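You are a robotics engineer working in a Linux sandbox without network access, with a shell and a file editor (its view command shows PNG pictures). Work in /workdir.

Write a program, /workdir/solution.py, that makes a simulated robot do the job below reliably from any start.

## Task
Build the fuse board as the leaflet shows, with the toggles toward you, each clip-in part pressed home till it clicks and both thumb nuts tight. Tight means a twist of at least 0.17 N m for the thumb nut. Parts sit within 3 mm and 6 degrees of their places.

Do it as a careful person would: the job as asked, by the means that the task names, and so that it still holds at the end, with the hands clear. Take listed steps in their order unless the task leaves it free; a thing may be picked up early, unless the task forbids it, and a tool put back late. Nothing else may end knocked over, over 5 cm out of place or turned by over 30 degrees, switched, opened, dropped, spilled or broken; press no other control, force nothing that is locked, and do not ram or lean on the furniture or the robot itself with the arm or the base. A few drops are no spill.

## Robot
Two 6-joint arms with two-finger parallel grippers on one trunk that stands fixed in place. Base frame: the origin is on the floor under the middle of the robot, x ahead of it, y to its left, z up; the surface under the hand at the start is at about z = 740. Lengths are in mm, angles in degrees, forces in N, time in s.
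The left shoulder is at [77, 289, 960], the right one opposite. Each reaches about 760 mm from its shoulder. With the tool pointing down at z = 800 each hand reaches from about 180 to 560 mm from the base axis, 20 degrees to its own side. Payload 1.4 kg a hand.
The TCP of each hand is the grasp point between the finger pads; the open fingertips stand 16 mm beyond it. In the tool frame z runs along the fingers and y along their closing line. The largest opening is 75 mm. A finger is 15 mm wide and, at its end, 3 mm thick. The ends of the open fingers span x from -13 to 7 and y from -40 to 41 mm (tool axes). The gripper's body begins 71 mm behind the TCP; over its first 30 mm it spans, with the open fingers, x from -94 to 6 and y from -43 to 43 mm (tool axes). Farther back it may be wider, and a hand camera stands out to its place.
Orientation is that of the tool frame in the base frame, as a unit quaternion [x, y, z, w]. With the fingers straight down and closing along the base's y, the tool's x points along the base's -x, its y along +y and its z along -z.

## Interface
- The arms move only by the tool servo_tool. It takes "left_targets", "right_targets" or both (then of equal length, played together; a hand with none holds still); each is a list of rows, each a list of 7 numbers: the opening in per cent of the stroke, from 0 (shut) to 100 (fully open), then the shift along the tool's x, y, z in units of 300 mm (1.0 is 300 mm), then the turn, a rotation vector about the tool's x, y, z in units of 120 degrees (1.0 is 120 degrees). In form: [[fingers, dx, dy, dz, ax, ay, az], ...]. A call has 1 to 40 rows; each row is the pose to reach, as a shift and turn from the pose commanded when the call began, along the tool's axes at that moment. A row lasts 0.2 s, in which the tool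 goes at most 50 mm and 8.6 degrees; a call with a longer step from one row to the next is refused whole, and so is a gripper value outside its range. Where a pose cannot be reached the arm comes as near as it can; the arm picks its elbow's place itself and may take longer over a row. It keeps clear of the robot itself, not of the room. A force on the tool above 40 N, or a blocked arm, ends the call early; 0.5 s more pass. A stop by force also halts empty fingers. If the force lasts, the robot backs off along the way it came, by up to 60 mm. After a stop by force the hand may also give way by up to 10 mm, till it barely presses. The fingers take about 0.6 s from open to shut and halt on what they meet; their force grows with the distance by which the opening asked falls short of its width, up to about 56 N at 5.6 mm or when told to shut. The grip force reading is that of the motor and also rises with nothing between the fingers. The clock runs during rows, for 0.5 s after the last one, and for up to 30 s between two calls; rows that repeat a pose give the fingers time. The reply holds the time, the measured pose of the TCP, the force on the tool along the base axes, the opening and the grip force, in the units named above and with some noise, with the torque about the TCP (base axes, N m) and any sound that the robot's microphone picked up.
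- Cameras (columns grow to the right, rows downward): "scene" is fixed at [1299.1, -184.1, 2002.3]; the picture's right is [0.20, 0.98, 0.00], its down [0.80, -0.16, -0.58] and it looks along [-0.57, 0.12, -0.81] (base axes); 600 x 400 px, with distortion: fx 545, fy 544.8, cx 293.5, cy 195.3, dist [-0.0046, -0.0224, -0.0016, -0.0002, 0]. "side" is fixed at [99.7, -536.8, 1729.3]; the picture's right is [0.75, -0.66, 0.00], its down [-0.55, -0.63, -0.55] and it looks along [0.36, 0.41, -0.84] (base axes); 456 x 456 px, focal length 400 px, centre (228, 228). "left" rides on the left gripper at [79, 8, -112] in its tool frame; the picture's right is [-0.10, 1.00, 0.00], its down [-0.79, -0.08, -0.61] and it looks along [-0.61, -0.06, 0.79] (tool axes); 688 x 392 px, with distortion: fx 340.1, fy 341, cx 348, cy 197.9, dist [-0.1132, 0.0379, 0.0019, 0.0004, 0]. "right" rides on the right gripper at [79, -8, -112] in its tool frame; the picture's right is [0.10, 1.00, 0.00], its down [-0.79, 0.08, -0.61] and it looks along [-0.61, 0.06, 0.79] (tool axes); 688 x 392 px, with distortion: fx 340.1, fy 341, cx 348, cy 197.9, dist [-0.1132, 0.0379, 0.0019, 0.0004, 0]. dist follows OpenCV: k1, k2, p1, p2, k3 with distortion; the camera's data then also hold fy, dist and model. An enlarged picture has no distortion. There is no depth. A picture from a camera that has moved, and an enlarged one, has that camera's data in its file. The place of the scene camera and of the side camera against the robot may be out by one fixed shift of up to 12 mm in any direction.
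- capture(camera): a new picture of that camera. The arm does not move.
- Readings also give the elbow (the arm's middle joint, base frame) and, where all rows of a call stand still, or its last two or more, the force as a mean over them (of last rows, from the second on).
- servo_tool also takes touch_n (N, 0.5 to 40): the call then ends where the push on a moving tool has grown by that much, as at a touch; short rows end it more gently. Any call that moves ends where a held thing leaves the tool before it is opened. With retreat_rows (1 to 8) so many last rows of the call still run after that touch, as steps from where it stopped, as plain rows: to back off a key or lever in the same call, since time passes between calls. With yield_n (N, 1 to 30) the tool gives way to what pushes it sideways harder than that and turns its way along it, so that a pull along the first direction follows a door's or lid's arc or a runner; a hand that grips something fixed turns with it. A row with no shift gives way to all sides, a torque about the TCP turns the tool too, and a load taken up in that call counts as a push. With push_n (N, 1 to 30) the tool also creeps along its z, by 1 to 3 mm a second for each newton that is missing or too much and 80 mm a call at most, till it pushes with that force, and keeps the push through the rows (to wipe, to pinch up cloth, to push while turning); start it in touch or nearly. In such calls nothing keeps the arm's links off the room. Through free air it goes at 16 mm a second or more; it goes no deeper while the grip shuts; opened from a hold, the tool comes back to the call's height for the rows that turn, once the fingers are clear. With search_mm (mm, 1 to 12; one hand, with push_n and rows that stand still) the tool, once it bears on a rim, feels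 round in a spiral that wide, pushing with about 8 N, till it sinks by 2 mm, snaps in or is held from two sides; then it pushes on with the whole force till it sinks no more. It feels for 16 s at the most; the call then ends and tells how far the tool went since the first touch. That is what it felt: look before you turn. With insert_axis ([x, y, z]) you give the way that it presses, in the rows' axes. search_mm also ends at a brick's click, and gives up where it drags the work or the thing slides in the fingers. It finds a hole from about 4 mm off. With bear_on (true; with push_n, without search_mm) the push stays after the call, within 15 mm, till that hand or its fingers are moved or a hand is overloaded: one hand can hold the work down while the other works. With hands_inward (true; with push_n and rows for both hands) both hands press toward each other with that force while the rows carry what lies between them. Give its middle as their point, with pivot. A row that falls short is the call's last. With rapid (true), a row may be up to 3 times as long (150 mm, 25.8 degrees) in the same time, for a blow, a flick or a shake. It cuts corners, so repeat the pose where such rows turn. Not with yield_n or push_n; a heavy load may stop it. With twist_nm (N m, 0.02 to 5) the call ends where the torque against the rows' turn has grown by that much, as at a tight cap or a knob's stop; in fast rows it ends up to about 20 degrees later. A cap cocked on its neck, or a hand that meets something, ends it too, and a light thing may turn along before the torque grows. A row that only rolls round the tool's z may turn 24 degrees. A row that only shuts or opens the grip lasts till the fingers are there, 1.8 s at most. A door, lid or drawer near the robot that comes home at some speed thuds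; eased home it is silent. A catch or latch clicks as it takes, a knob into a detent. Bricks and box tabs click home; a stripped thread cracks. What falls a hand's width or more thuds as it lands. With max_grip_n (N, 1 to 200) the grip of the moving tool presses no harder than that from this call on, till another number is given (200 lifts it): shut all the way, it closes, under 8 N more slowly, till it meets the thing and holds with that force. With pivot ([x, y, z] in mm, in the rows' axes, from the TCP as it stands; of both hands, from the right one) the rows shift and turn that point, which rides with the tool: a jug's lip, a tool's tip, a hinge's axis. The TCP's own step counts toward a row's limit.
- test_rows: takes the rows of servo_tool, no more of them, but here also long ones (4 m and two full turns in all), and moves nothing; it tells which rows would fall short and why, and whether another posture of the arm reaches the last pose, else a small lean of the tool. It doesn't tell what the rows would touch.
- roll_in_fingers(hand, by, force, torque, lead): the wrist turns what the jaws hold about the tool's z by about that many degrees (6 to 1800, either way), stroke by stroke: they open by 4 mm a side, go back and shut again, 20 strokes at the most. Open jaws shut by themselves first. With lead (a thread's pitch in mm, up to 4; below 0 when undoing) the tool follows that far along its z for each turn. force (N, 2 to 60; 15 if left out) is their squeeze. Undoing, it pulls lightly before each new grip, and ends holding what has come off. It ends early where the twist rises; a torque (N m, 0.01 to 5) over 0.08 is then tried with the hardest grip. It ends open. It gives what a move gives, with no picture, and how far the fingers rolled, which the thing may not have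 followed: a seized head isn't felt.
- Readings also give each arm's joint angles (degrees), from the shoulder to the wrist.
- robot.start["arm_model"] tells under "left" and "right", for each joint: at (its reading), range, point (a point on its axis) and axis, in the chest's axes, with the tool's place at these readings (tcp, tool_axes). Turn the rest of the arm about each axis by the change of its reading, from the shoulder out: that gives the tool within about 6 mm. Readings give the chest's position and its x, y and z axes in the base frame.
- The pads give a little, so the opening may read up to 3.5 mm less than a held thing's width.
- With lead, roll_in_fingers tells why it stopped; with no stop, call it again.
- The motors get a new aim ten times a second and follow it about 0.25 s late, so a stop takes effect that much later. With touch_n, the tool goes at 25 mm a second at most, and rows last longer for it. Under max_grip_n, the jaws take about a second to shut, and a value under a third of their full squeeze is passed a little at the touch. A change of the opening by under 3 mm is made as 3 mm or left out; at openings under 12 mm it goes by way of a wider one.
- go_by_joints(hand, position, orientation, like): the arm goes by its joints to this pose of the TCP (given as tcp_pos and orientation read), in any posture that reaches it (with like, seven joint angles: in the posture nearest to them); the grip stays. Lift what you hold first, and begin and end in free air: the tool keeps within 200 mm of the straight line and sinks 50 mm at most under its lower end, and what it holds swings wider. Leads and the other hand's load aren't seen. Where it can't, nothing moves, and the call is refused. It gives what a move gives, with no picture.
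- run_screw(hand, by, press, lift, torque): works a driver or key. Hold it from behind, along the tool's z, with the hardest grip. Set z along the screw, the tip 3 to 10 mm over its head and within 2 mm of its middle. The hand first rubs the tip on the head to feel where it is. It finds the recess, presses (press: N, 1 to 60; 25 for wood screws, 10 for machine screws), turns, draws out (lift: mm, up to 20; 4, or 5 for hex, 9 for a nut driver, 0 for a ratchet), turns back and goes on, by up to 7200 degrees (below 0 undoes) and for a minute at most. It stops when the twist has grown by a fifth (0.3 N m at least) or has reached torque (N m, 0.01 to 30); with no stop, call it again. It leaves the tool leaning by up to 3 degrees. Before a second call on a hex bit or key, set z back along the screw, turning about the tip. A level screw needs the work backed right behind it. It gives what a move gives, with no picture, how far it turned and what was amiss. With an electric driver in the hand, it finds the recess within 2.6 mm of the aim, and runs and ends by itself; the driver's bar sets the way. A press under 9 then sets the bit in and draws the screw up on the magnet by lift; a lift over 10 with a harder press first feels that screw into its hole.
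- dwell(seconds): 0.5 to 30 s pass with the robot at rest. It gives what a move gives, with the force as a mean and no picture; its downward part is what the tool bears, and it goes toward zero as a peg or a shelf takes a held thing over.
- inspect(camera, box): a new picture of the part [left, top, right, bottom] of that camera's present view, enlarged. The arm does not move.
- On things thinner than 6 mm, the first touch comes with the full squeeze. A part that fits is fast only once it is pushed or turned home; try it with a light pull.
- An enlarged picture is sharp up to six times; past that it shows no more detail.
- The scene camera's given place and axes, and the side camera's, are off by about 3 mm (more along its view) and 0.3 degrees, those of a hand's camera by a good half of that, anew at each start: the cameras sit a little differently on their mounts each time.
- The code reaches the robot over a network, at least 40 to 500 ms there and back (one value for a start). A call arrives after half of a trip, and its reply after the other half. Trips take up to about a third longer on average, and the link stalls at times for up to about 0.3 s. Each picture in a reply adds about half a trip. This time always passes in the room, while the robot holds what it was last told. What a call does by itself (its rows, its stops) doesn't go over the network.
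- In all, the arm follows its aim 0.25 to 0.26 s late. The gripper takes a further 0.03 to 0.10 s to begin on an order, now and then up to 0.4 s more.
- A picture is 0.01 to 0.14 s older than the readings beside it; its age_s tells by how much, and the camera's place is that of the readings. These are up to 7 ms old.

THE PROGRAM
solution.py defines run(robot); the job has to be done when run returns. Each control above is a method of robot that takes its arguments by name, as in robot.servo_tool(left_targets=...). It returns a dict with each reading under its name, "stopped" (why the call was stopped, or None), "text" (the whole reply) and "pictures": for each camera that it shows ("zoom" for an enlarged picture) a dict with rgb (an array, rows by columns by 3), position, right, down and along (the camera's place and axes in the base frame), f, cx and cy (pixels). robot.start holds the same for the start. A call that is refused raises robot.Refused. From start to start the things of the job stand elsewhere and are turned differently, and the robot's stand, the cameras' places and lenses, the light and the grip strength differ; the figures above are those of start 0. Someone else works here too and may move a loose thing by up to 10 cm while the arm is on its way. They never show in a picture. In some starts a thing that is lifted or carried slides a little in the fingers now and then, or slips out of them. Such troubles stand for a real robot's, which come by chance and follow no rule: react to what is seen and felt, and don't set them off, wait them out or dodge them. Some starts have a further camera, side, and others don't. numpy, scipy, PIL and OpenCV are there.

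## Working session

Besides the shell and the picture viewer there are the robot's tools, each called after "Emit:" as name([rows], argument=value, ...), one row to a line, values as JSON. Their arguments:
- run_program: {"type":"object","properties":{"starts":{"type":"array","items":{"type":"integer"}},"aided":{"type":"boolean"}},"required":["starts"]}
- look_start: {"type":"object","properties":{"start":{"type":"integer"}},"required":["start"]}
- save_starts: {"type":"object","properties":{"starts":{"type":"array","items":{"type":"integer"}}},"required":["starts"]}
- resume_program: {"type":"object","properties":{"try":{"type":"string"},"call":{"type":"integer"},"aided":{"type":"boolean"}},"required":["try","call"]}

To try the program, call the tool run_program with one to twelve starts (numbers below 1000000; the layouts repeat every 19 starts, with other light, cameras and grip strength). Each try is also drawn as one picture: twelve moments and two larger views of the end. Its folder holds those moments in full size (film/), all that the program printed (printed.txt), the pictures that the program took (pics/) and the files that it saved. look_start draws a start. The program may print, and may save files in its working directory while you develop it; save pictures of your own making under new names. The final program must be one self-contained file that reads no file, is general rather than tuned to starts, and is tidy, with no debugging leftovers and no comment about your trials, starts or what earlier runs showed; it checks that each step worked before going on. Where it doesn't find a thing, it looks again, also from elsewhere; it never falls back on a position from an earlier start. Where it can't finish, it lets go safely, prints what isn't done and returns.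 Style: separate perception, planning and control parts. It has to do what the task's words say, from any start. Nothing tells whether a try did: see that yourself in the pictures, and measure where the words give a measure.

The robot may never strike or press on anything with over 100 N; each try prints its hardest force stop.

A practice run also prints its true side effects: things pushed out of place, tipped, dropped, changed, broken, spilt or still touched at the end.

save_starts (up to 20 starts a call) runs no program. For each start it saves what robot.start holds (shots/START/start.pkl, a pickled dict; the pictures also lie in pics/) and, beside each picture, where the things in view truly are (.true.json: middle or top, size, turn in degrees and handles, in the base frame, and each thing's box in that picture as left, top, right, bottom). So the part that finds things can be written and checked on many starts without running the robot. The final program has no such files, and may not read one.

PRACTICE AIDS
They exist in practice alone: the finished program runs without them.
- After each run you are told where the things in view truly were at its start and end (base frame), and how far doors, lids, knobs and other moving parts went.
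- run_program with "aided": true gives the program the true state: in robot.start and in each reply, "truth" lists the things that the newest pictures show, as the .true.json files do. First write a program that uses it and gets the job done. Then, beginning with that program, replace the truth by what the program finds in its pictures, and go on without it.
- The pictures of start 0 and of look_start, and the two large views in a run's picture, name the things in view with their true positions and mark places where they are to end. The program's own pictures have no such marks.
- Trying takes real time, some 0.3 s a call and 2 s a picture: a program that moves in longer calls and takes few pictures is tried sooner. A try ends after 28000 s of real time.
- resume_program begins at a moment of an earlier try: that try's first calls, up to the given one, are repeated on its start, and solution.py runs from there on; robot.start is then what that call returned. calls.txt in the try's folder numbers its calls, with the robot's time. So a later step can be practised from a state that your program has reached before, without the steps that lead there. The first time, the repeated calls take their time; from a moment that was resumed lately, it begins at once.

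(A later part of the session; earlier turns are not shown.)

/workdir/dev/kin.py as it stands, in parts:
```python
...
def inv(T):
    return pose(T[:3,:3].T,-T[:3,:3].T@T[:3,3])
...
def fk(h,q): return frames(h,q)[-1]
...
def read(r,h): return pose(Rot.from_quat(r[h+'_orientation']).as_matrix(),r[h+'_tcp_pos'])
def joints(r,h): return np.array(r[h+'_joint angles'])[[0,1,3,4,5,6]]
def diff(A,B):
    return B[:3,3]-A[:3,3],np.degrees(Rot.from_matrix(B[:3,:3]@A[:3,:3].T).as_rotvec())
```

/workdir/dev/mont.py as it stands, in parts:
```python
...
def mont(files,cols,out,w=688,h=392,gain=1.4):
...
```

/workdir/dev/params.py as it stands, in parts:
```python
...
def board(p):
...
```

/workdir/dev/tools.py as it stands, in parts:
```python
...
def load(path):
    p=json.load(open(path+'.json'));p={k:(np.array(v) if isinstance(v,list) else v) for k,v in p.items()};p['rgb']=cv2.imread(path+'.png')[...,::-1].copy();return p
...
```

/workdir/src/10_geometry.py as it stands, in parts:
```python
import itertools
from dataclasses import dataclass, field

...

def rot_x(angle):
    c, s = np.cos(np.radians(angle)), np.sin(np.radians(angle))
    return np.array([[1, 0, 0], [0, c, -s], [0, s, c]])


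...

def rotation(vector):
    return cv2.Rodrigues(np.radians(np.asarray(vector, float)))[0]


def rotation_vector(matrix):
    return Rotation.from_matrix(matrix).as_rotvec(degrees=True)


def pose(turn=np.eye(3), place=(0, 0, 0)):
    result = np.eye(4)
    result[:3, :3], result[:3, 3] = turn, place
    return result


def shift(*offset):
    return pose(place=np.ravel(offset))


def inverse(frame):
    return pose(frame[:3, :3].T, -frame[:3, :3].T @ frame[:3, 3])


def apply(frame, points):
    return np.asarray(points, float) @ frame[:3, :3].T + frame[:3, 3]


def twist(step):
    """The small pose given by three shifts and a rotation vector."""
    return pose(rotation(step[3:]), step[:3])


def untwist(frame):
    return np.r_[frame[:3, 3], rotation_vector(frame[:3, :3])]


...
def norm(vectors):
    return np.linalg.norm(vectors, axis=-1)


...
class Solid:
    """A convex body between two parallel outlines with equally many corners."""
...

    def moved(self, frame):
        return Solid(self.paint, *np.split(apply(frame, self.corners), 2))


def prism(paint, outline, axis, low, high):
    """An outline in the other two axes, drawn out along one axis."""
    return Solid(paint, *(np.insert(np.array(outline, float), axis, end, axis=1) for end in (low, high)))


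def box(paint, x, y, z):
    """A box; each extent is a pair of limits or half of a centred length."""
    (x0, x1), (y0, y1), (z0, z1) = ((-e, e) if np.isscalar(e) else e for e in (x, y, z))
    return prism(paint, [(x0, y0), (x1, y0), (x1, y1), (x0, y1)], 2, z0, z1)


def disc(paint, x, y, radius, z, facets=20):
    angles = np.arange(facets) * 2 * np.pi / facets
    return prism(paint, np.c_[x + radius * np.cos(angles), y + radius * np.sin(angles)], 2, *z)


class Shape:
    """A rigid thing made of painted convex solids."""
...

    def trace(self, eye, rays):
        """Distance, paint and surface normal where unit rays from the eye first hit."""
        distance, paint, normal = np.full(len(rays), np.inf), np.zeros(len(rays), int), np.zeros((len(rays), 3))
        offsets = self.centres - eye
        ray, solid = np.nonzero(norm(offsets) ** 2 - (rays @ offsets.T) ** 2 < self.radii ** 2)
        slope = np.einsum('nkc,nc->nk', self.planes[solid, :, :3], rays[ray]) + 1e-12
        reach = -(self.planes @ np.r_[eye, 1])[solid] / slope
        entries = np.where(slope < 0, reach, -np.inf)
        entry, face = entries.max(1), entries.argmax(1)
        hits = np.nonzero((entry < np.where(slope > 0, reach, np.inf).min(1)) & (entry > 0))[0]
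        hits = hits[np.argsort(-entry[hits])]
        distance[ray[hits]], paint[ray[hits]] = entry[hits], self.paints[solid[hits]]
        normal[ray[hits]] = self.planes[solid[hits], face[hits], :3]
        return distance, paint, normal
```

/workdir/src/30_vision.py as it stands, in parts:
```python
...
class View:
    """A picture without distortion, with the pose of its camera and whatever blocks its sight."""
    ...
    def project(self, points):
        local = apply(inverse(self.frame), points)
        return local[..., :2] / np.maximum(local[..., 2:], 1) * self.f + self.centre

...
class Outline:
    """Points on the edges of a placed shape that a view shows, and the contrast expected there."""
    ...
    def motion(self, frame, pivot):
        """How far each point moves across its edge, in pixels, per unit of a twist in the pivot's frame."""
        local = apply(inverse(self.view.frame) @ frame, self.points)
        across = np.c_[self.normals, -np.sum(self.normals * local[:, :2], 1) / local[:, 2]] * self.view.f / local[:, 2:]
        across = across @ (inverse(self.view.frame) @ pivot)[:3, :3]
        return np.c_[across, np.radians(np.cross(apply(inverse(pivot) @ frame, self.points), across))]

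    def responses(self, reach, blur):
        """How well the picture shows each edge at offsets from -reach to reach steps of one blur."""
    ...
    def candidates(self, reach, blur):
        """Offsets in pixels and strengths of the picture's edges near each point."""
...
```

Emit:
run_program(starts=[1], aided=true)

```text
start 1: the program ran to its end; ended at 131 s after 145 calls; force stops 0; side effects: none; picture: runs/009_start1/film.png
truly, at the start (base frame, mm): fuse board hood middle [686.0, 352.0, 772.0], turned -112.0 degrees; red toggle main switch middle [397.0, -534.0, 758.0], turned 87.0 degrees; blue toggle safety switch middle [514.0, -577.0, 758.0], turned -135.0 degrees; green toggle breaker middle [477.0, -399.0, 776.0], turned -72.0 degrees; orange toggle breaker middle [572.0, -317.0, 776.0], turned -119.0 degrees; black toggle breaker middle [426.0, -461.0, 776.0], turned -100.0 degrees; black toggle breaker middle [610.0, -412.0, 776.0], turned -111.0 degrees; purple toggle breaker middle [440.0, -245.0, 776.0], turned -107.0 degrees; yellow toggle breaker middle [632.0, -518.0, 776.0], turned -55.0 degrees; end stop middle [636.0, -240.0, 745.0], turned -54.0 degrees; end stop middle [622.0, -26.0, 745.0], turned 179.0 degrees; blue terminal bar middle [299.0, -307.0, 747.0], turned -153.0 degrees; green terminal bar middle [379.0, -340.0, 747.0], turned -96.0 degrees; cable grommet middle [338.0, 10.0, 752.0], turned -111.0 degrees; cable grommet middle [525.0, 131.0, 752.0], turned -124.0 degrees; cable grommet middle [306.0, 328.0, 752.0], turned 102.0 degrees
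truly, at the end (base frame, mm): fuse board hood middle [686.0, 352.0, 772.0], turned -112.0 degrees; red toggle main switch middle [397.0, -534.0, 758.0], turned 87.0 degrees; blue toggle safety switch middle [514.0, -577.0, 758.0], turned -135.0 degrees; green toggle breaker middle [477.0, -399.0, 776.0], turned -72.0 degrees; orange toggle breaker middle [572.0, -317.0, 776.0], turned -119.0 degrees; black toggle breaker middle [426.0, -461.0, 776.0], turned -100.0 degrees; black toggle breaker middle [610.0, -412.0, 776.0], turned -111.0 degrees; purple toggle breaker middle [440.0, -245.0, 776.0], turned -107.0 degrees; yellow toggle breaker middle [632.0, -518.0, 776.0], turned -55.0 degrees; end stop middle [636.0, -240.0, 745.0], turned -54.0 degrees; end stop middle [622.0, -26.0, 745.0], turned 179.0 degrees; blue terminal bar middle [299.0, -307.0, 747.0], turned -153.0 degrees; green terminal bar middle [379.0, -340.0, 747.0], turned -96.0 degrees; cable grommet middle [338.0, 10.0, 752.0], turned -111.0 degrees; cable grommet middle [525.0, 131.0, 752.0], turned -124.0 degrees; cable grommet middle [306.0, 328.0, 752.0], turned 102.0 degrees
```

```bash
cd /workdir && cat > dev/ana10.py <<'E'
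exec(open('dev/kin.py').read());exec(open('dev/base.py').read())
np.set_printoptions(precision=2,suppress=True,linewidth=250)
def jac(h,q):
    T=fk(h,q);return np.array([np.r_[diff(T,fk(h,q+d*1e-3))]/1e-3 for d in np.eye(6)]).T
L=[e for e in pickle.load(open('runs/009_start1/log.pkl','rb')) if e[0]=='step'];h='right'
for tag,js in (('a',[0,1,2]),('b',[3,4]),('c',[5])):
    Q=[];C=[];base=None
    for e in L:
        if e[1]!=tag: continue
        q=joints(e[3],h)
        if base is None: base=q.copy()
        m=np.zeros(6,bool);m[js]=1;q[~m]=base[~m];J=jac(h,q)[:3][:,js]
        q[js]+=np.linalg.lstsq(J,np.array(e[3][h+'_tcp_pos'])-fk(h,q)[:3,3],rcond=None)[0];Q.append(q);C.append(e[2])
    Q=np.array(Q);C=np.array(C)
    for j in js:
        print('J',j+1,'dq ',(np.diff(Q[:,j])*100).round().astype(int));print('    lag',((C-Q)[:,j]*100).round().astype(int))
E
python3 dev/ana10.py
```

```text
J 1 dq  [ 10   1   4  11  -7   9  -1   8   4   1   1   5   3   1   3   2   2   3   1   1   3   1   3   1  -2   2   3   3   1  15   1  -5  -3  -9  -4 -11 -10  -3  -3  -3  -5 -18 -15 -31  -3  -5 -21]
    lag [-11   8  12  12   5  16  11  16  12  12  16  19  19  19  23  24  26  28  29  32  35  36  39  40  43  49  51  52  53  55  44  47  22  10   4  -7 -11 -17 -28 -40 -52 -62 -59 -60 -43 -55 -66 -60]
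J 2 dq  [ 26   2   8   5   1   1  -1  -1   4  -1   3   4   2   0   0   0   8   3   0   2  -1   2   1   2  14   4   2   0   2  27   0 -18  -1  -7   6  -4  -2  -3  -2   0  -2  -4  -3  -6  -1  -4 -10]
    lag [-166    8   13   12   14   20   25   33   41   44   53   56   59   65   72   79   85   84   88   94   99  108  113  119  123  116  119  124  131  136  116  123  -59  -73  -81 -102 -113 -127 -138 -152 -166 -179 -190 -202 -211 -225 -237 -242]
J 3 dq  [-13  -3 -12   2   0   0   1   3  -2   2   1  -4   2   2   0   7  49  -1   2  -1  19   8   6  -1   5   0   0   2  -1   0   3  -1  -4   4 -32  -2 -76  -1  -2 -34  -2  -2   3 -12  -5 -37  -3]
    lag [-149   14   24   43   48   54   61   67   71   79   84   90  101  107  112  119  118   76   84   89   98   86   85   86   94   97  104  111  116  124  131  135  -14  -25  -44  -27  -39   22    8   -6   14    1  -12  -30  -33  -43  -21  -33]
J 4 dq  [-30  -6  -3   0  -1  -2  -2  -2   0   4  -5  -4  -2  -2   1  -9  -3  -1   0  16   0  -2  -2   2  -2  44   3   0  -4   0   1  27  -4   1  -6  -7  -2  -2 -48  -7  -1 -21  -3 -23  -2 -74  -9]
    lag [-242  -52  -40  -30  -23  -15   -6    3   12   20   22   34   45   54   63   69   85   95  103  111  102  108  117  126  132  140  104  108  115  126  134  140  -47  -58  -74  -83  -91 -103 -116  -83  -91 -105  -99 -111 -103 -116  -57  -63]
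J 5 dq  [ 33   3   1  12   8   4   4 -11   0   5   3   6  12  -3  22   6   1   7   0  51  11   4   4  -6   4  13   2   0   6   0  31 -15  -2  -5   7  -7 -36 -14   0 -11 -31  -8  -2 -48  -6  -8  -2]
    lag [-114   13   17   23   17   17   20   22   40   48   50   54   55   50   61   46   47   53   53   60   16   11   14   17   30   32   26   32   39   40   47   23 -122 -135 -146 -168 -176 -155 -156 -172 -176 -159 -166 -180 -147 -155 -162 -175]
J 6 dq  [  0   0  -8   0  -8   8  67  -8   0   0   0 -10   0 114 -64  67  25   0  -8  10   0   2  -9  11 -36   0  39   0  -2  65  -8  18  -8 -10   2   0 -47 -27   0 -65  55  30  23   0 -57  19 -19]
    lag [ -46   54   61   76   83   98   97   37   52   59   66   73   90   97  -10   62    1  -16  -10    6    2    9   14   30   26   70   77   44   51   60    2   17 -101 -108 -113 -130 -146 -114 -102 -117  -67 -137 -182 -220 -235 -193 -227 -223]
```

```bash
cd /workdir
python3 - <<'E'
exec(open('/workdir/dev/tools.py').read())
OUT=pickle.load(open('/workdir/dev/ana6.pkl','rb'))
np.set_printoptions(precision=3,suppress=True)
for s in OUT:
    for h in ('left','right'):
        M=np.array([untwist(inverse(r['tcp'])@r['cam']) for r in OUT[s][1] if r['h']==h]);T=twist(M.mean(0))
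        print(s,h,M.mean(0),M.std(0),Rotation.from_matrix(T[:3,:3]).as_euler('ZYZ',degrees=True))
L=pickle.load(open('runs/006_start1/log.pkl','rb'));p=[e for e in L if e[0]=='pic'][6][3]['left'];print({k:v for k,v in p.items() if k!='rgb'})
print([k for k in L[0][1]]);print(L[0][1]['arm_model'])
E
```

```text
1 left [  78.755    7.697 -111.639  -28.436  -31.384   91.755] [0.215 0.485 0.195 0.052 0.052 0.078] [-174.387   37.75   -90.029]
1 right [  78.834   -7.507 -112.087  -30.558  -27.687   81.105] [0.25  0.287 0.134 0.04  0.054 0.049] [174.382  37.715 -89.975]
2 left [  78.821    7.731 -111.356  -28.495  -31.38    91.705] [0.36  0.412 0.167 0.069 0.044 0.035] [-174.472   37.787  -89.988]
2 right [  78.905   -7.299 -112.138  -30.563  -27.71    81.005] [0.403 0.211 0.258 0.049 0.061 0.042] [174.351  37.74  -90.043]
10 left [  79.734    7.644 -112.054  -28.443  -31.346   91.845] [0.302 0.597 0.244 0.057 0.063 0.053] [-174.384   37.72   -89.942]
10 right [  79.296   -8.062 -112.26   -30.595  -27.789   81.137] [0.215 0.279 0.166 0.056 0.058 0.051] [174.477  37.799 -90.02 ]
18 left [  78.992    7.35  -111.68   -28.413  -31.301   91.822] [0.303 0.229 0.285 0.058 0.068 0.031] [-174.412   37.675  -89.949]
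18 right [  78.735   -7.597 -112.036  -30.62   -27.749   81.141] [0.173 0.232 0.183 0.075 0.084 0.075] [174.414  37.791 -89.954]
{'position': array([ 421.9,  216.2, 1043.7]), 'right': array([ 0.98 , -0.101,  0.169]), 'down': array([-0.197, -0.528,  0.826]), 'along': array([ 0.006, -0.843, -0.538]), 'f': 340.1, 'cx': 348.0, 'cy': 197.9, 'fy': 341.0, 'dist': array([-0.113,  0.038,  0.002,  0.   ,  0.   ]), 'model': 'radial', 'age_s': 0.033}
['stopped', 'text', 'time_s', 'left_tcp_pos', 'left_orientation', 'left_ft_force', 'left_wrist_torque', 'left_width', 'left_gripper_force', 'left_joint angles', 'left_elbow', 'right_tcp_pos', 'right_orientation', 'right_ft_force', 'right_wrist_torque', 'right_width', 'right_gripper_force', 'right_joint angles', 'right_elbow', 'chest position', 'chest axes', 'truth', 'pictures', 'arm_model']
{'left': {'at': [41.58, 12.46, 0.0, 82.07, 84.55, 89.77, 41.16], 'range': [[-148.0, 173.0], [-88.0, 118.0], [0.0, 0.0], [2.0, 175.0], [-88.0, 88.0], [2.0, 178.0], [-118.0, 118.0]], 'point': [[60.0, 300.0, -40.9], [74.9, 286.7, 0.0], [74.9, 286.7, 0.0], [117.5, 248.9, 257.8], [303.8, 83.7, 298.3], [334.2, 56.7, 224.9], [305.0, 82.4, 189.0]], 'axis': [[0.0, 0.0, -1.0], [0.6636, 0.7481, 0.0], [0.0, 0.0, 0.0], [0.6636, 0.7481, 0.0], [0.6636, 0.7481, 0.0], [0.748, -0.6635, 0.016], [-0.0094, 0.0136, 0.9999]], 'slides': [False, False, False, False, False, False, False], 'tcp': [262.3, 81.0, 57.6], 'tool_axes': [[-0.9999, 0.0072, -0.0095], [0.0074, 0.9999, -0.0135], [0.0094, -0.0136, -0.9999]]}, 'right': {'at': [-39.58, 4.96, 0.0, 98.98, 76.54, 90.52, -38.8], 'range': [[-148.0, 173.0], [-88.0, 118.0], [0.0, 0.0], [2.0, 175.0], [-88.0, 88.0], [2.0, 178.0], [-118.0, 118.0]], 'point': [[60.0, -300.0, -40.9], [75.4, -312.7, 0.0], [75.4, -312.7, 0.0], [93.0, -327.3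, 263.0], [287.4, -488.0, 262.2], [317.4, -512.8, 187.9], [286.5, -487.7, 152.9]], 'axis': [[0.0, 0.0, 1.0], [0.6372, 0.7707, 0.0], [0.0, 0.0, 0.0], [0.6372, 0.7707, 0.0], [0.6372, 0.7707, 0.0], [-0.7707, 0.6372, 0.0085], [-0.0124, -0.0016, -0.9999]], 'slides': [False, False, False, False, False, False, False], 'tcp': [240.9, -487.3, 22.5], 'tool_axes': [[-0.9998, 0.0136, 0.0124], [0.0136, 0.9999, -0.0018], [-0.0124, -0.0016, -0.9999]]}}
```

```bash
cd /workdir && python3 - <<'E'
s=open('src/10_geometry.py').read()
a=s.index('def rot_x');b=s.index('def rotation(vector)')
s=s[:a]+'''def turn_about(axis, angle):
    """Rotation about the axis with this index; an array of angles gives an array of rotations."""
    angle = np.radians(angle)
    i, j = (axis + 1) % 3, (axis + 2) % 3
    result = np.zeros(np.shape(angle) + (3, 3))
    result[..., axis, axis] = 1
    result[..., i, i] = result[..., j, j] = np.cos(angle)
    result[..., j, i], result[..., i, j] = np.sin(angle), -np.sin(angle)
    return result


rot_x, rot_y, rot_z = (functools.partial(turn_about, axis) for axis in range(3))


'''+s[b:]
a=s.index('def pose(');b=s.index('def twist(')
s=s[:a]+'''def pose(turn=np.eye(3), place=(0, 0, 0)):
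    result = np.zeros(np.broadcast_shapes(np.shape(turn)[:-2], np.shape(place)[:-1]) + (4, 4))
    result[..., :3, :3], result[..., :3, 3], result[..., 3, 3] = turn, place, 1
    return result


def shift(*offset):
    return pose(place=np.ravel(offset))


def inverse(frame):
    back = np.swapaxes(frame[..., :3, :3], -1, -2)
    return pose(back, -(back @ frame[..., :3, 3:])[..., 0])


def apply(frame, points):
    turned = np.asarray(points, float) @ np.swapaxes(frame[..., :3, :3], -1, -2)
    return turned + (frame[:3, 3] if frame.ndim == 2 else frame[..., None, :3, 3])


'''+s[b:]
s=s.replace('''def untwist(frame):
    return np.r_[frame[:3, 3], rotation_vector(frame[:3, :3])]
''','''def untwist(frame):
    return np.concatenate([frame[..., :3, 3], rotation_vector(frame[..., :3, :3])], -1)
''')
s=s.replace('''    def moved(self, frame):
        return Solid(self.paint, *np.split(apply(frame, self.corners), 2))
''','''    def moved(self, frame):
        return Solid(self.paint, *np.split(apply(frame, self.corners), 2))

    def skin(self, spacing):
        """Points spread over the surface."""
        def between(first, second):
            return np.linspace(first, second, int(np.ceil(norm(second - first).max() / spacing)) + 1)

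        rings = np.stack(np.split(self.corners, 2), 1)
        bottom, top = np.vstack([between(a, b)[:-1] for a, b in zip(rings, np.roll(rings, -1, 0))]).swapaxes(0, 1)
        sheets = between(bottom, top), between(bottom, bottom.mean(0)), between(top, top.mean(0))
        points = np.vstack([sheet.reshape(-1, 3) for sheet in sheets])
        return points[np.unique(np.round(points / spacing / .7), axis=0, return_index=True)[1]]
''')
s=s.replace('''def disc(paint, x, y, radius, z, facets=20):
    angles = np.arange(facets) * 2 * np.pi / facets
    return prism(paint, np.c_[x + radius * np.cos(angles), y + radius * np.sin(angles)], 2, *z)
''','''def disc(paint, x, y, radius, z, facets=20, top_radius=None):
    angles = np.arange(facets) * 2 * np.pi / facets
    return Solid(paint, *(np.c_[x + r * np.cos(angles), y + r * np.sin(angles), np.full(facets, height)]
                          for r, height in zip((radius, top_radius or radius), z)))


def collar(paint, x, y, profile, facets=14):
    """The solids made by sweeping a profile of radii and heights round an upright axis."""
    rims = [[(x + r * np.cos(a), y + r * np.sin(a), z) for r, z in profile] for a in np.linspace(0, 2 * np.pi, facets + 1)]
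    return [Solid(paint, first, second) for first, second in zip(rims, rims[1:])]


def walls(paint, x, y, half_x, half_y, thickness, z):
    """The four walls of a rectangular frame."""
    return [wall for s in (-1, 1) for wall in (
        box(paint, (x - half_x, x + half_x), (y + s * half_y, y + s * (half_y - thickness)), z),
        box(paint, (x + s * half_x, x + s * (half_x - thickness)), (y - half_y, y + half_y), z))]
''')
s=s.replace('''    def trace(self, eye, rays):''','''    def skin(self, spacing):
        return np.vstack([solid.skin(spacing) for solid in self.solids])

    def gaps(self, points, limit):
        """How far points lie outside, up to a limit; below zero inside."""
        result = np.full(len(points), float(limit))
        near = np.nonzero(np.all((points > self.low - limit) & (points < self.high + limit), 1))[0]
        close = np.c_[points[near], np.ones(len(near))].T
        result[near] = functools.reduce(np.minimum, ((solid.planes @ close).max(0) for solid in self.solids), limit)
        return result

    def trace(self, eye, rays):''')
s=s.replace('import itertools\n','import functools\nimport itertools\n')
open('src/10_geometry.py','w').write(s)
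E
cat > src/20_models.py <<'E'


# ======================================================================================
# Models: the robot's arms and hands
# ======================================================================================

TABLE = 740
SIDES = {'left': 1, 'right': -1}
JOINT_LIMITS = np.array([[-148, 173], [-88, 118], [24, 175], [-88, 88], [2, 178], [-118, 118]], float)
JOINT_AXES = (2, 1, 1, 1, 0, 2)
JOINT_STIFFNESS = np.array([80, 80, 80, 10, 10, 10]) * 1000 * np.pi / 180       # N mm per degree
LINKS = ((20, 0, 0), (0, 0, 264), (-60, 0, 245), (0, 0, 74), (0, 0, 35.3), (44, 0, 131))
STROKE = 75
FINGERTIP = 16
FINGER_SECTIONS = ((16, -6.5, 3), (0, -20, 5.5), (-20, -37, 10), (-40, -57, 18), (-54, -94, 24), (-62, -94, 25))
CAMERA_PLACE = np.array([79, 0, -112])

(WOOD, WHITE, DARK, STEEL, BRASS, SLATE, GREY, CLEAR, RED, BLUE, GREEN, ORANGE, PURPLE, YELLOW) = range(14)
PALETTE = np.array([(1.1, .92, .7), (1.45, 1.5, 1.55), (.25, .25, .27), (.9, .92, .98), (1.05, .7, .2),
                    (.45, .48, .55), (.9, .93, 1), (.95, 1, 1.05), (1.2, .2, .2), (.2, .45, 1.15),
                    (.2, .75, .35), (1.55, .7, .15), (.65, .35, 1), (1.5, 1.2, .15)], np.float32)


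def joint_signs(side):
    return np.array([-side, 1, 1, 1, -side, -side])


def arm_frames(side, joints):
    """The frames of the six joints and of the tool, for one posture or an array of them."""
    angles = (np.asarray(joints) - [0, 0, 0, 0, 90, 0]) * joint_signs(side)
    frames = [pose(rot_z(angles[..., 0]), (60, 300 * side, 960))]
    for index in range(1, 6):
        frames.append(frames[-1] @ pose(turn_about(JOINT_AXES[index], angles[..., index]), LINKS[index - 1]))
    return np.stack(frames + [frames[-1] @ shift(LINKS[5])], -3)


def tool_pose(side, joints):
    return arm_frames(side, joints)[..., 6, :, :]


def solve_joints(side, tools):
    """The elbow-up postures for tool poses; not a number where they are too far away."""
    turn = tools[..., :3, :3]
    wrist = tools[..., :3, 3] - turn @ np.add(LINKS[4], LINKS[5]) - [60, 300 * side, 960]
    azimuth = np.degrees(np.arctan2(wrist[..., 1], wrist[..., 0]))
    local = rot_z(-azimuth) @ turn
    swing = np.degrees(np.arcsin(np.clip(-local[..., 1, 2], -1, 1)))
    pitch = np.arctan2(local[..., 0, 2], local[..., 2, 2]) % (2 * np.pi)
    roll = np.degrees(np.arctan2(local[..., 1, 0], local[..., 1, 1]))
    out = norm(wrist[..., :2]) - LINKS[0][0] - LINKS[3][2] * np.sin(pitch)
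    up = wrist[..., 2] - LINKS[3][2] * np.cos(pitch)
    upper, lower = norm(LINKS[1]), norm(LINKS[2])
    cosine = (out ** 2 + up ** 2 - upper ** 2 - lower ** 2) / (2 * upper * lower)
    bend = np.arccos(np.where(np.abs(cosine) <= 1, cosine, np.nan))
    shoulder = np.degrees(np.arctan2(out, up) - np.arctan2(lower * np.sin(bend), upper + lower * np.cos(bend)))
    elbow = np.degrees(bend + np.arctan2(-LINKS[2][0], LINKS[2][2]))
    return np.stack([-side * azimuth, shoulder, elbow, np.degrees(pitch) - shoulder - elbow,
                     90 - side * swing, -side * roll], -1)


def jacobian(side, joints, point):
    """Shift of a point that rides with the tool, and the tool's turn, per degree of each joint."""
    frames = arm_frames(side, joints)[:6]
    axes = frames[range(6), :3, JOINT_AXES] * joint_signs(side)[:, None]
    return np.c_[np.radians(np.cross(axes, point - frames[:, :3, 3])), axes].T


def pointing_down(yaw=0, lean=0, swing=0):
    """A tool orientation whose camera looks toward the yaw, with the fingers leaning that way and sideways."""
    return rot_z(yaw) @ rot_y(180 - np.asarray(lean)) @ rot_x(swing)


def finger_solids(side, opening, grow=0):
    rings = [[(x, side * (opening / 2 + y), z + grow) for x, y in (
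        (back - grow, -grow), (6 + grow, -grow), (6 + grow, thickness + grow), (back - grow, thickness + grow))]
        for z, back, thickness in FINGER_SECTIONS]
    return [Solid(DARK, first, second) for first, second in zip(rings, rings[1:])]


PALM = [box(DARK, (-94, 8), 46, (-92, -62)), disc(DARK, -44, 0, 31, (-190, -92), 8),
        box(DARK, (-20, 76), 20, (-128, -116))]
CAMERA_BODY = box(DARK, (70, 98), 21, (-133, -104))


@functools.cache
def hand_shape(opening):
    return Shape(finger_solids(1, opening) + finger_solids(-1, opening) + PALM + [CAMERA_BODY])


@functools.cache
def hand_in_view(opening):
    """What of its own hand a camera sees, slightly enlarged."""
    return Shape(finger_solids(1, opening, 1) + finger_solids(-1, opening, 1) + PALM[:1])


def hand_skin():
    """Points on the shut hand, the side to which each opens, and the extra room that each needs."""
    finger = np.vstack([s.skin(spacing) for s, spacing in zip(finger_solids(1, 0), (6, 9, 14, 20, 28))])
    body = Shape(PALM + [CAMERA_BODY]).skin(28)
    points = np.vstack([finger, finger * [1, -1, 1], body])
    sides = np.repeat([1, -1, 0], [len(finger), len(finger), len(body)])
    return points, sides, np.clip(-points[:, 2] * .08, 0, 7)


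HAND_POINTS, HAND_SIDES, HAND_ROOM = hand_skin()


def hand_points(tools, openings):
    local = HAND_POINTS + np.multiply.outer(np.multiply.outer(openings, HAND_SIDES / 2), Y)
    return apply(tools, local)


LINK_SHAPES = [(index, Shape([solid])) for index, solid in (
    (0, box(DARK, (-50, 60), 50, (-70, 45))), (1, box(DARK, 40, 42, (-35, 300))),
    (2, box(DARK, (-95, 30), 40, (-30, 100))), (2, box(DARK, (-95, -25), 38, (100, 275))),
    (3, box(DARK, 38, 45, (-35, 105))))]
LINK_POINTS = [(index, shape.skin(40)) for index, shape in LINK_SHAPES[1:]]


# ======================================================================================
# Models: the board and its parts. The board's x runs to the robot's right and its y away
# from the robot; a part's origin is the middle of its underside as it sits on the board.
# ======================================================================================

STUDS = ((-112, -64), (112, 64))
GROMMET_HOLES = ((-60, 68), (0, 68), (60, 68))
SOCKETS = {BLUE: (-46, -72), GREEN: (50, -72)}
PLATE, RAIL_SEAT, HOOD_TOP, STUD_TOP = 17, 18.55, 67, 76.5


def board_shape():
    solids = [box(WOOD, 152, 108, (0, 12)), box(WHITE, 135, 94.8, (12, PLATE)), box(STEEL, 108.3, 17.5, (22.25, 24.55))]
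    solids += walls(WHITE, 0, 0, 131, 91, 2, (PLATE, 22.7))
    solids += [box(WHITE, (s * 101.3, s * 108.8), 16, (PLATE, 30.5)) for s in (-1, 1)]
    solids += [disc(STEEL, s * 143.1, t * 99.1, 4.5, (12, 12.6), 12) for s in (-1, 1) for t in (-1, 1)]
    for paint, place in SOCKETS.items():
        solids += walls(paint, *place, 43.55, 10.5, 2.8, (PLATE, 20.75))
    for place in STUDS:
        solids += [disc(WHITE, *place, 8.1, (PLATE, 62.3)), disc(WHITE, *place, 8.1, (62.3, 63.7), top_radius=6.8),
                   disc(STEEL, *place, 2.9, (62.3, STUD_TOP), 12)]
    for place in GROMMET_HOLES:
        solids += collar(WHITE, *place, [(10.7, PLATE), (14.9, PLATE), (14.9, 22.75), (11.9, 22.75), (10.7, 20.8)])
        solids += [disc(DARK, *place, 11, (PLATE, PLATE + .1))]
    return Shape(solids)


BOARD = board_shape()
BOARD_HULL = Shape([box(WOOD, 152, 108, (0, 12)), box(WHITE, 135, 95, (12, 21)), box(STEEL, 108, 17.5, (20, 24.5)),
                    box(WHITE, 75, (53, 83), (20, 22.8)), *walls(WHITE, 0, 0, 131, 91, 2, (20, 22.7))]
                   + [box(WHITE, (s * 101.3, s * 108.8), 16, (20, 30.5)) for s in (-1, 1)]
                   + [disc(WHITE, *place, 8.7, (20, STUD_TOP), 8) for place in STUDS])


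def rail_feet(paint, half_width, half_length, taper):
    def outline(side, half, inner, z):
        return [(-half, side * inner, z), (half, side * inner, z), (half, side * half_length, z), (-half, side * half_length, z)]

    levels = ((half_width - taper, 20.2, 0), (half_width - .6 * taper, 17.8, 2.4), (half_width, 17.8, 6))
    return [Solid(paint, outline(side, *low), outline(side, *high)) for side in (-1, 1) for low, high in zip(levels, levels[1:])]


@dataclass(frozen=True)
class Faces:
    """Two parallel faces to grip: their centre, the way across, their distance and their half sizes."""
    centre: tuple
    across: np.ndarray
    width: float
    along: np.ndarray
    half: tuple
    stations: tuple = (0,)


@dataclass(eq=False)
class Kind:
    """A sort of part: how it looks, what room it takes, how it can lie and where it can be held."""
    name: str
    shape: Shape
    hull: Shape
    faces: list
    rests: list
    twins: tuple = (0,)
    round: bool = False

    def __post_init__(self):
        self.skin = self.hull.skin(max(6, self.hull.radius / 8))
        self.rests = [self.resting(turn) for turn in self.rests]

    def resting(self, turn):
        """The pose with this turn whose lowest point is at zero, with its middle over the origin."""
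        middle = turn @ self.shape.middle
        return pose(turn, (-middle[0], -middle[1], -(self.shape.corners @ turn[2]).min()))


UPRIGHT = np.eye(3)
ON_FLANK = [rot_y(90), rot_y(-90)]


def module(name, paint, poles):
    half = 8.9 * poles
    body = [box(WHITE, half, 42, (6, 43.7)), box(WHITE, half, 22.5, (43.7, 65.5))]
    solids = body + rail_feet(WHITE, half, 42, 1.5) + [
        box(paint, half - 1, (-20.5, -.8), (65.5, 65.7)),
        prism(paint, [(-17, 65.5), (-6.2, 65.5), (-14, 72.8), (-17.9, 71.3)], 0, 3 - half, half - 3)]
    for side, x in itertools.product((-1, 1), (0,) if poles == 1 else (-9, 9)):
        solids += [disc(DARK, x, side * 33, 3.6, (43.7, 43.8), 14), disc(STEEL, x, side * 33, 2.7, (43.7, 43.9), 14),
                   box(DARK, (x - 4, x + 4), (side * 42, side * 42.1), (17.6, 27.9))]
    hull = [box(WHITE, half, (s * 17.8, s * 42), (0, 6)) for s in (-1, 1)] + body
    hull += [box(paint, half - 3, (-18, -6), (65.5, 73))]
    faces = [Faces((0, 0, 54.6), Y, 45, X, (half, 10.9), (0,) if poles == 1 else (-9, 0, 9)),
             Faces((0, 0, 48), X, 2 * half, Y, (22.5, 17.5)), Faces((0, 0, 27), X, 2 * half, Y, (42, 17), (-28, 0, 28))]
    return Kind(name, Shape(solids), Shape(hull), faces, [UPRIGHT, *ON_FLANK])


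def end_stop():
    body = box(SLATE, 4.9, 24, (6, 36))
    hull = [body] + [box(SLATE, 4.9, (s * 17.8, s * 24), (0, 6)) for s in (-1, 1)]
    faces = [Faces((0, 0, 21), Y, 48, Z, (15, 4.9), (-5, 3, 9)), Faces((0, 0, 21), X, 9.8, Y, (24, 15), (-12, 0, 12)),
             Faces((0, 0, 21), Z, 30, Y, (16, 4.9), (-6, 0, 6))]
    return Kind('end stop', Shape([body] + rail_feet(SLATE, 4.9, 24, .3)), Shape(hull), faces, [UPRIGHT, ON_FLANK[0]], (0, 180))


def terminal_bar(name, paint):
    hull = [box(paint, 40, 7, (0, 16)), box(BRASS, 34.7, 4.45, (16, 23.3))]
    holes = [box(DARK, (k * 9.4 - 1.9, k * 9.4 + 1.9), 4.55, (17.5, 21.4)) for k in range(-3, 4)]
    screws = [disc(STEEL, k * 9.4, 0, 2.5, (23.3, 24), 8) for k in range(-3, 4)]
    faces = [Faces((0, 0, 8), Y, 14, X, (40, 8), (-24, -12, 0, 12, 24)), Faces((0, 0, 12), Z, 24, X, (34, 6), (-26, -14, 0, 14, 26))]
    return Kind(name, Shape(hull + holes + screws), Shape(hull), faces, [UPRIGHT, rot_x(90)], (0, 180))


def round_faces(radius, low, high):
    return [Faces((0, 0, (low + high) / 2), rot_z(a) @ X, 2 * radius, rot_z(a) @ Y, (4, (high - low) / 2)) for a in range(0, 180, 15)]


def grommet():
    solids = [disc(DARK, 0, 0, r, z) for r, z in ((10, (0, 6)), (14, (6, 15.8)), (10.2, (15.8, 19)), (7, (19, 22)), (4, (22, 25)))]
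    hull = [disc(DARK, 0, 0, r, z, 12) for r, z in ((10, (0, 6)), (14, (6, 16)), (9, (16, 25)))]
    return Kind('grommet', Shape(solids), Shape(hull), round_faces(14, 6, 16), [UPRIGHT], round=True)


def thumb_nut():
    solids = [disc(BRASS, 0, 0, 12, (0, 14)), disc(DARK, 0, 0, 3.2, (-.1, 14.1), 12)]
    return Kind('thumb nut', Shape(solids), Shape([disc(BRASS, 0, 0, 12, (0, 14), 12)]), round_faces(12, 0, 14), [UPRIGHT], round=True)


def hood():
    top = (47.5, 50)
    handles = [box(GREY, 49.5, (s * 56.7, s * 69.4), (50, 64)) for s in (-1, 1)]
    solids = walls(WHITE, 0, 0, 135, 95, 2.5, (0, 50)) + handles + [disc(DARK, *place, 3.8, (50, 50.1), 14) for place in STUDS]
    solids += [plate for s in (-1, 1) for plate in (box(WHITE, 135, (s * 23, s * 95), top), box(WHITE, (s * 90.5, s * 135), 95, top))]
    faces = [Faces((0, s * 63.05, 57), Y, 12.7, X, (49.5, 7), (-36, -18, 0, 18, 36)) for s in (-1, 1)]
    return Kind('hood', Shape(solids), Shape([box(WHITE, 135, 95, (0, 50))] + handles), faces, [UPRIGHT], (0, 180))


def clear_cover():
    shape = Shape([box(CLEAR, 95, 27, (0, 26))])
    return Kind('clear cover', shape, shape, [Faces((0, 0, 13), Y, 54, X, (95, 13), (-30, 0, 30))], [UPRIGHT], (0, 180))


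BLUE_BAR, GREEN_BAR = terminal_bar('blue terminal bar', BLUE), terminal_bar('green terminal bar', GREEN)
RED_SWITCH, BLUE_SWITCH = module('red main switch', RED, 2), module('blue safety switch', BLUE, 2)
GREEN_BREAKER, ORANGE_BREAKER, BLACK_BREAKER, PURPLE_BREAKER, YELLOW_BREAKER = (
    module(f'{name} breaker', paint, 1) for name, paint in
    (('green', GREEN), ('orange', ORANGE), ('black', DARK), ('purple', PURPLE), ('yellow', YELLOW)))
END_STOP, GROMMET, NUT, HOOD, COVER = end_stop(), grommet(), thumb_nut(), hood(), clear_cover()

# The leaflet's steps in their order: each part and its seat on the board.
RAIL_ROW = ((END_STOP, -95), (RED_SWITCH, -72), (BLUE_SWITCH, -36), (GREEN_BREAKER, -9), (ORANGE_BREAKER, 9),
            (BLACK_BREAKER, 27), (BLACK_BREAKER, 45), (PURPLE_BREAKER, 63), (YELLOW_BREAKER, 81), (END_STOP, 95))
ASSEMBLY = ([(BLUE_BAR, shift(*SOCKETS[BLUE], PLATE)), (GREEN_BAR, shift(*SOCKETS[GREEN], PLATE))]
            + [(GROMMET, shift(*place, PLATE)) for place in GROMMET_HOLES]
            + [(kind, shift(x, 0, RAIL_SEAT)) for kind, x in RAIL_ROW]
            + [(HOOD, shift(0, 0, PLATE))] + [(NUT, shift(*place, HOOD_TOP)) for place in STUDS]
            + [(COVER, shift(0, 0, HOOD_TOP))])
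E
cat > dev/tools.py <<'E'
import pickle,json,sys,time,glob,os
for _f in sorted(glob.glob('/workdir/src/*.py')): exec(compile(open(_f).read(),_f,'exec'))
np.set_printoptions(precision=2,suppress=True,linewidth=200)
sys.path.insert(0,'/workdir/dev');from mont import mont
def load(path):
    p=json.load(open(path+'.json'));p={k:(np.array(v) if isinstance(v,list) else v) for k,v in p.items()};p['rgb']=cv2.imread(path+'.png')[...,::-1].copy();return p
def draw(view,outs,scale=2,gain=1.4,crop=False):
    im=cv2.resize(np.clip(view.raw[...,::-1]*gain,0,255).astype('u1'),None,fx=scale,fy=scale,interpolation=cv2.INTER_CUBIC)
    for o in outs:
        for p,w in zip(o.pixels,o.weights): cv2.circle(im,tuple(np.round(((p+.5)*scale-.5)*16).astype(int)),14,(0,0,255) if w==1 else (255,0,255),-1,cv2.LINE_AA,4)
    if crop:
        P=np.vstack([o.pixels for o in outs])*scale;a=np.maximum(P.min(0)-20,0).astype(int);b=(P.max(0)+20).astype(int);im=im[a[1]:b[1],a[0]:b[0]]
    return im
def wire(im,view,shape,T,col=(0,0,255),scale=1):
    P=apply(T,shape.corners)
    for a,b in shape.ends:
        S=np.linspace(P[a],P[b],12);S=S[apply(inverse(view.frame),S)[:,2]>20]
        if len(S)>1: cv2.polylines(im,[np.round(((view.project(S)+.5)*scale-.5)*16).astype(np.int32)],False,col,1,cv2.LINE_AA,4)
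def em(J,off,st,w,prior,x0,sigmas):
    x=np.zeros(J.shape[1])
    for s in sigmas:
        d=off-(J@x)[:,None];k=st*np.exp(-.5*(d/s)**2);t=k.sum(1);W=w*t/(t+.15)/s**2*.3
        r=(k*d).sum(1)/(t+1e-9)
        x=x+np.linalg.solve((J.T*W)@J+np.diag(prior),J.T@(W*r)-prior*(x+x0))
    return x,np.sum(w*t)/w.sum(),(J.T*W)@J
def coarse(view,shape,T,sig,blur,reach=14,n=4000,others=()):
    o=Outline(view,shape,T,others,count=300);piv=T@shift(shape.middle);J=o.motion(T,piv)
    R=o.responses(reach,blur);R=R**2/(R**2+.15**2)*o.weights[:,None]
    rng=np.random.default_rng(0);xs=rng.normal(size=(n,6))*sig
    for it in range(5):
        idx=np.clip(np.round(xs@J.T/blur).astype(int)+reach,0,2*reach);sc=R[np.arange(len(J)),idx].sum(1)
        best=xs[np.argsort(-sc)[:40]];xs=np.vstack([best,np.repeat(best,30,0)+rng.normal(size=(1200,6))*np.array(sig)*.35*.7**it])
    return piv@twist(best[0])@inverse(piv)@T
def refine(view,shape,T,sig,steps=((2,8),(1,6),(1,4)),others=()):
    for blur,reach in steps:
        o=Outline(view,shape,T,others);piv=T@shift(shape.middle);J=o.motion(T,piv)
        x,sc,H=em(J,*o.candidates(reach,blur),o.weights,1/np.array(sig,float)**2,np.zeros(6),np.geomspace(reach*blur/2.5,blur*.8,10))
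        T=piv@twist(x)@inverse(piv)@T
    return T,sc
def bundle(build,p,views,Ts,free,steps,sig=(20,20,20,3,3,3),count=900,psig=3.):
    for blur,reach in steps:
        shape=build(p);dV=[(build({**p,k:p[k]+.01}).corners-shape.corners)/.01 for k in free]
        Js,offs,sts,ws=[],[],[],[];n=len(free)
        for i,(v,T) in enumerate(zip(views,Ts)):
            o=Outline(v,shape,T,count=count);Jp=o.motion(T,T);e=shape.ends[o.edge]
            J=np.zeros((len(Jp),n+6*len(views)));J[:,n+6*i:n+6*i+6]=Jp
            for k,d in enumerate(dV): J[:,k]=np.sum(Jp[:,:3]*(d[e[:,0]]*(1-o.share[:,None])+d[e[:,1]]*o.share[:,None]),1)
            a,b=o.candidates(reach,blur);Js.append(J);offs.append(a);sts.append(b);ws.append(o.weights)
        prior=1/np.r_[np.full(n,psig),np.tile(sig,len(views))]**2
        x,sc,H=em(np.vstack(Js),np.vstack(offs),np.vstack(sts),np.concatenate(ws),prior,0,np.geomspace(reach*blur/2.5,blur*.9,12))
        p={**p,**{k:p[k]+x[i] for i,k in enumerate(free)}};Ts=[T@twist(x[n+6*i:n+6*i+6]) for i,T in enumerate(Ts)]
    sd=np.sqrt(np.diag(np.linalg.inv(H+np.diag(prior))))
    print('score %.2f'%sc,' '.join('%s=%.2f(%.2f)'%(k,p[k],sd[i]) for i,k in enumerate(free)))
    return p,Ts
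E
python3 - <<'E'
exec(open('/workdir/dev/tools.py').read())
import kin
q=np.array([[30,20,90,50,70,30],[10,40,60,20,100,-80.]])
for h in SIDES:
    T=tool_pose(SIDES[h],q);print(np.abs(T[0]-kin.fk(h,q[0])).max(),solve_joints(SIDES[h],T))
    J=jacobian(SIDES[h],q[0],T[0,:3,3]);print(np.abs(J-np.array([np.r_[kin.diff(T[0],kin.fk(h,q[0]+d*1e-3))]/1e-3 for d in np.eye(6)]).T).max())
print(len(HAND_POINTS),[len(p) for i,p in LINK_POINTS],[len(k.skin) for k in (HOOD,COVER,RED_SWITCH,END_STOP,NUT)])
# draw the robot model on fixed camera pictures
ims=[]
for s,cam in ((0,'side'),(0,'scene'),(1,'scene'),(3,'side'),(2,'scene'),(10,'scene')):
    st=pickle.load(open(f'/workdir/shots/{s}/start.pkl','rb'));v=View(st['pictures'][cam]);im=draw(v,[],2,1.8)
    for h in SIDES:
        F=arm_frames(SIDES[h],kin.joints(st,h))
        for i,sh in LINK_SHAPES: wire(im,v,sh,F[i],(0,255,0),2)
        wire(im,v,hand_shape(75),F[6],(0,255,255),2)
    wire(im,v,Shape([box(0,(-50,170),400,(740,893))]),np.eye(4),(0,0,255),2)
    ims.append(im)
mont(ims,2,'dev/a.png',1000,680,1)
E
```

```text
0.0 [[ 30.  20.  90.  50.  70.  30.]
 [ 10.  40.  60.  20. 100. -80.]]
5.031001617578426e-05
0.0 [[ 30.  20.  90.  50.  70.  30.]
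 [ 10.  40.  60.  20. 100. -80.]]
5.031001617578426e-05
598 [94, 66, 50, 60] [598, 354, 762, 190, 122]
```

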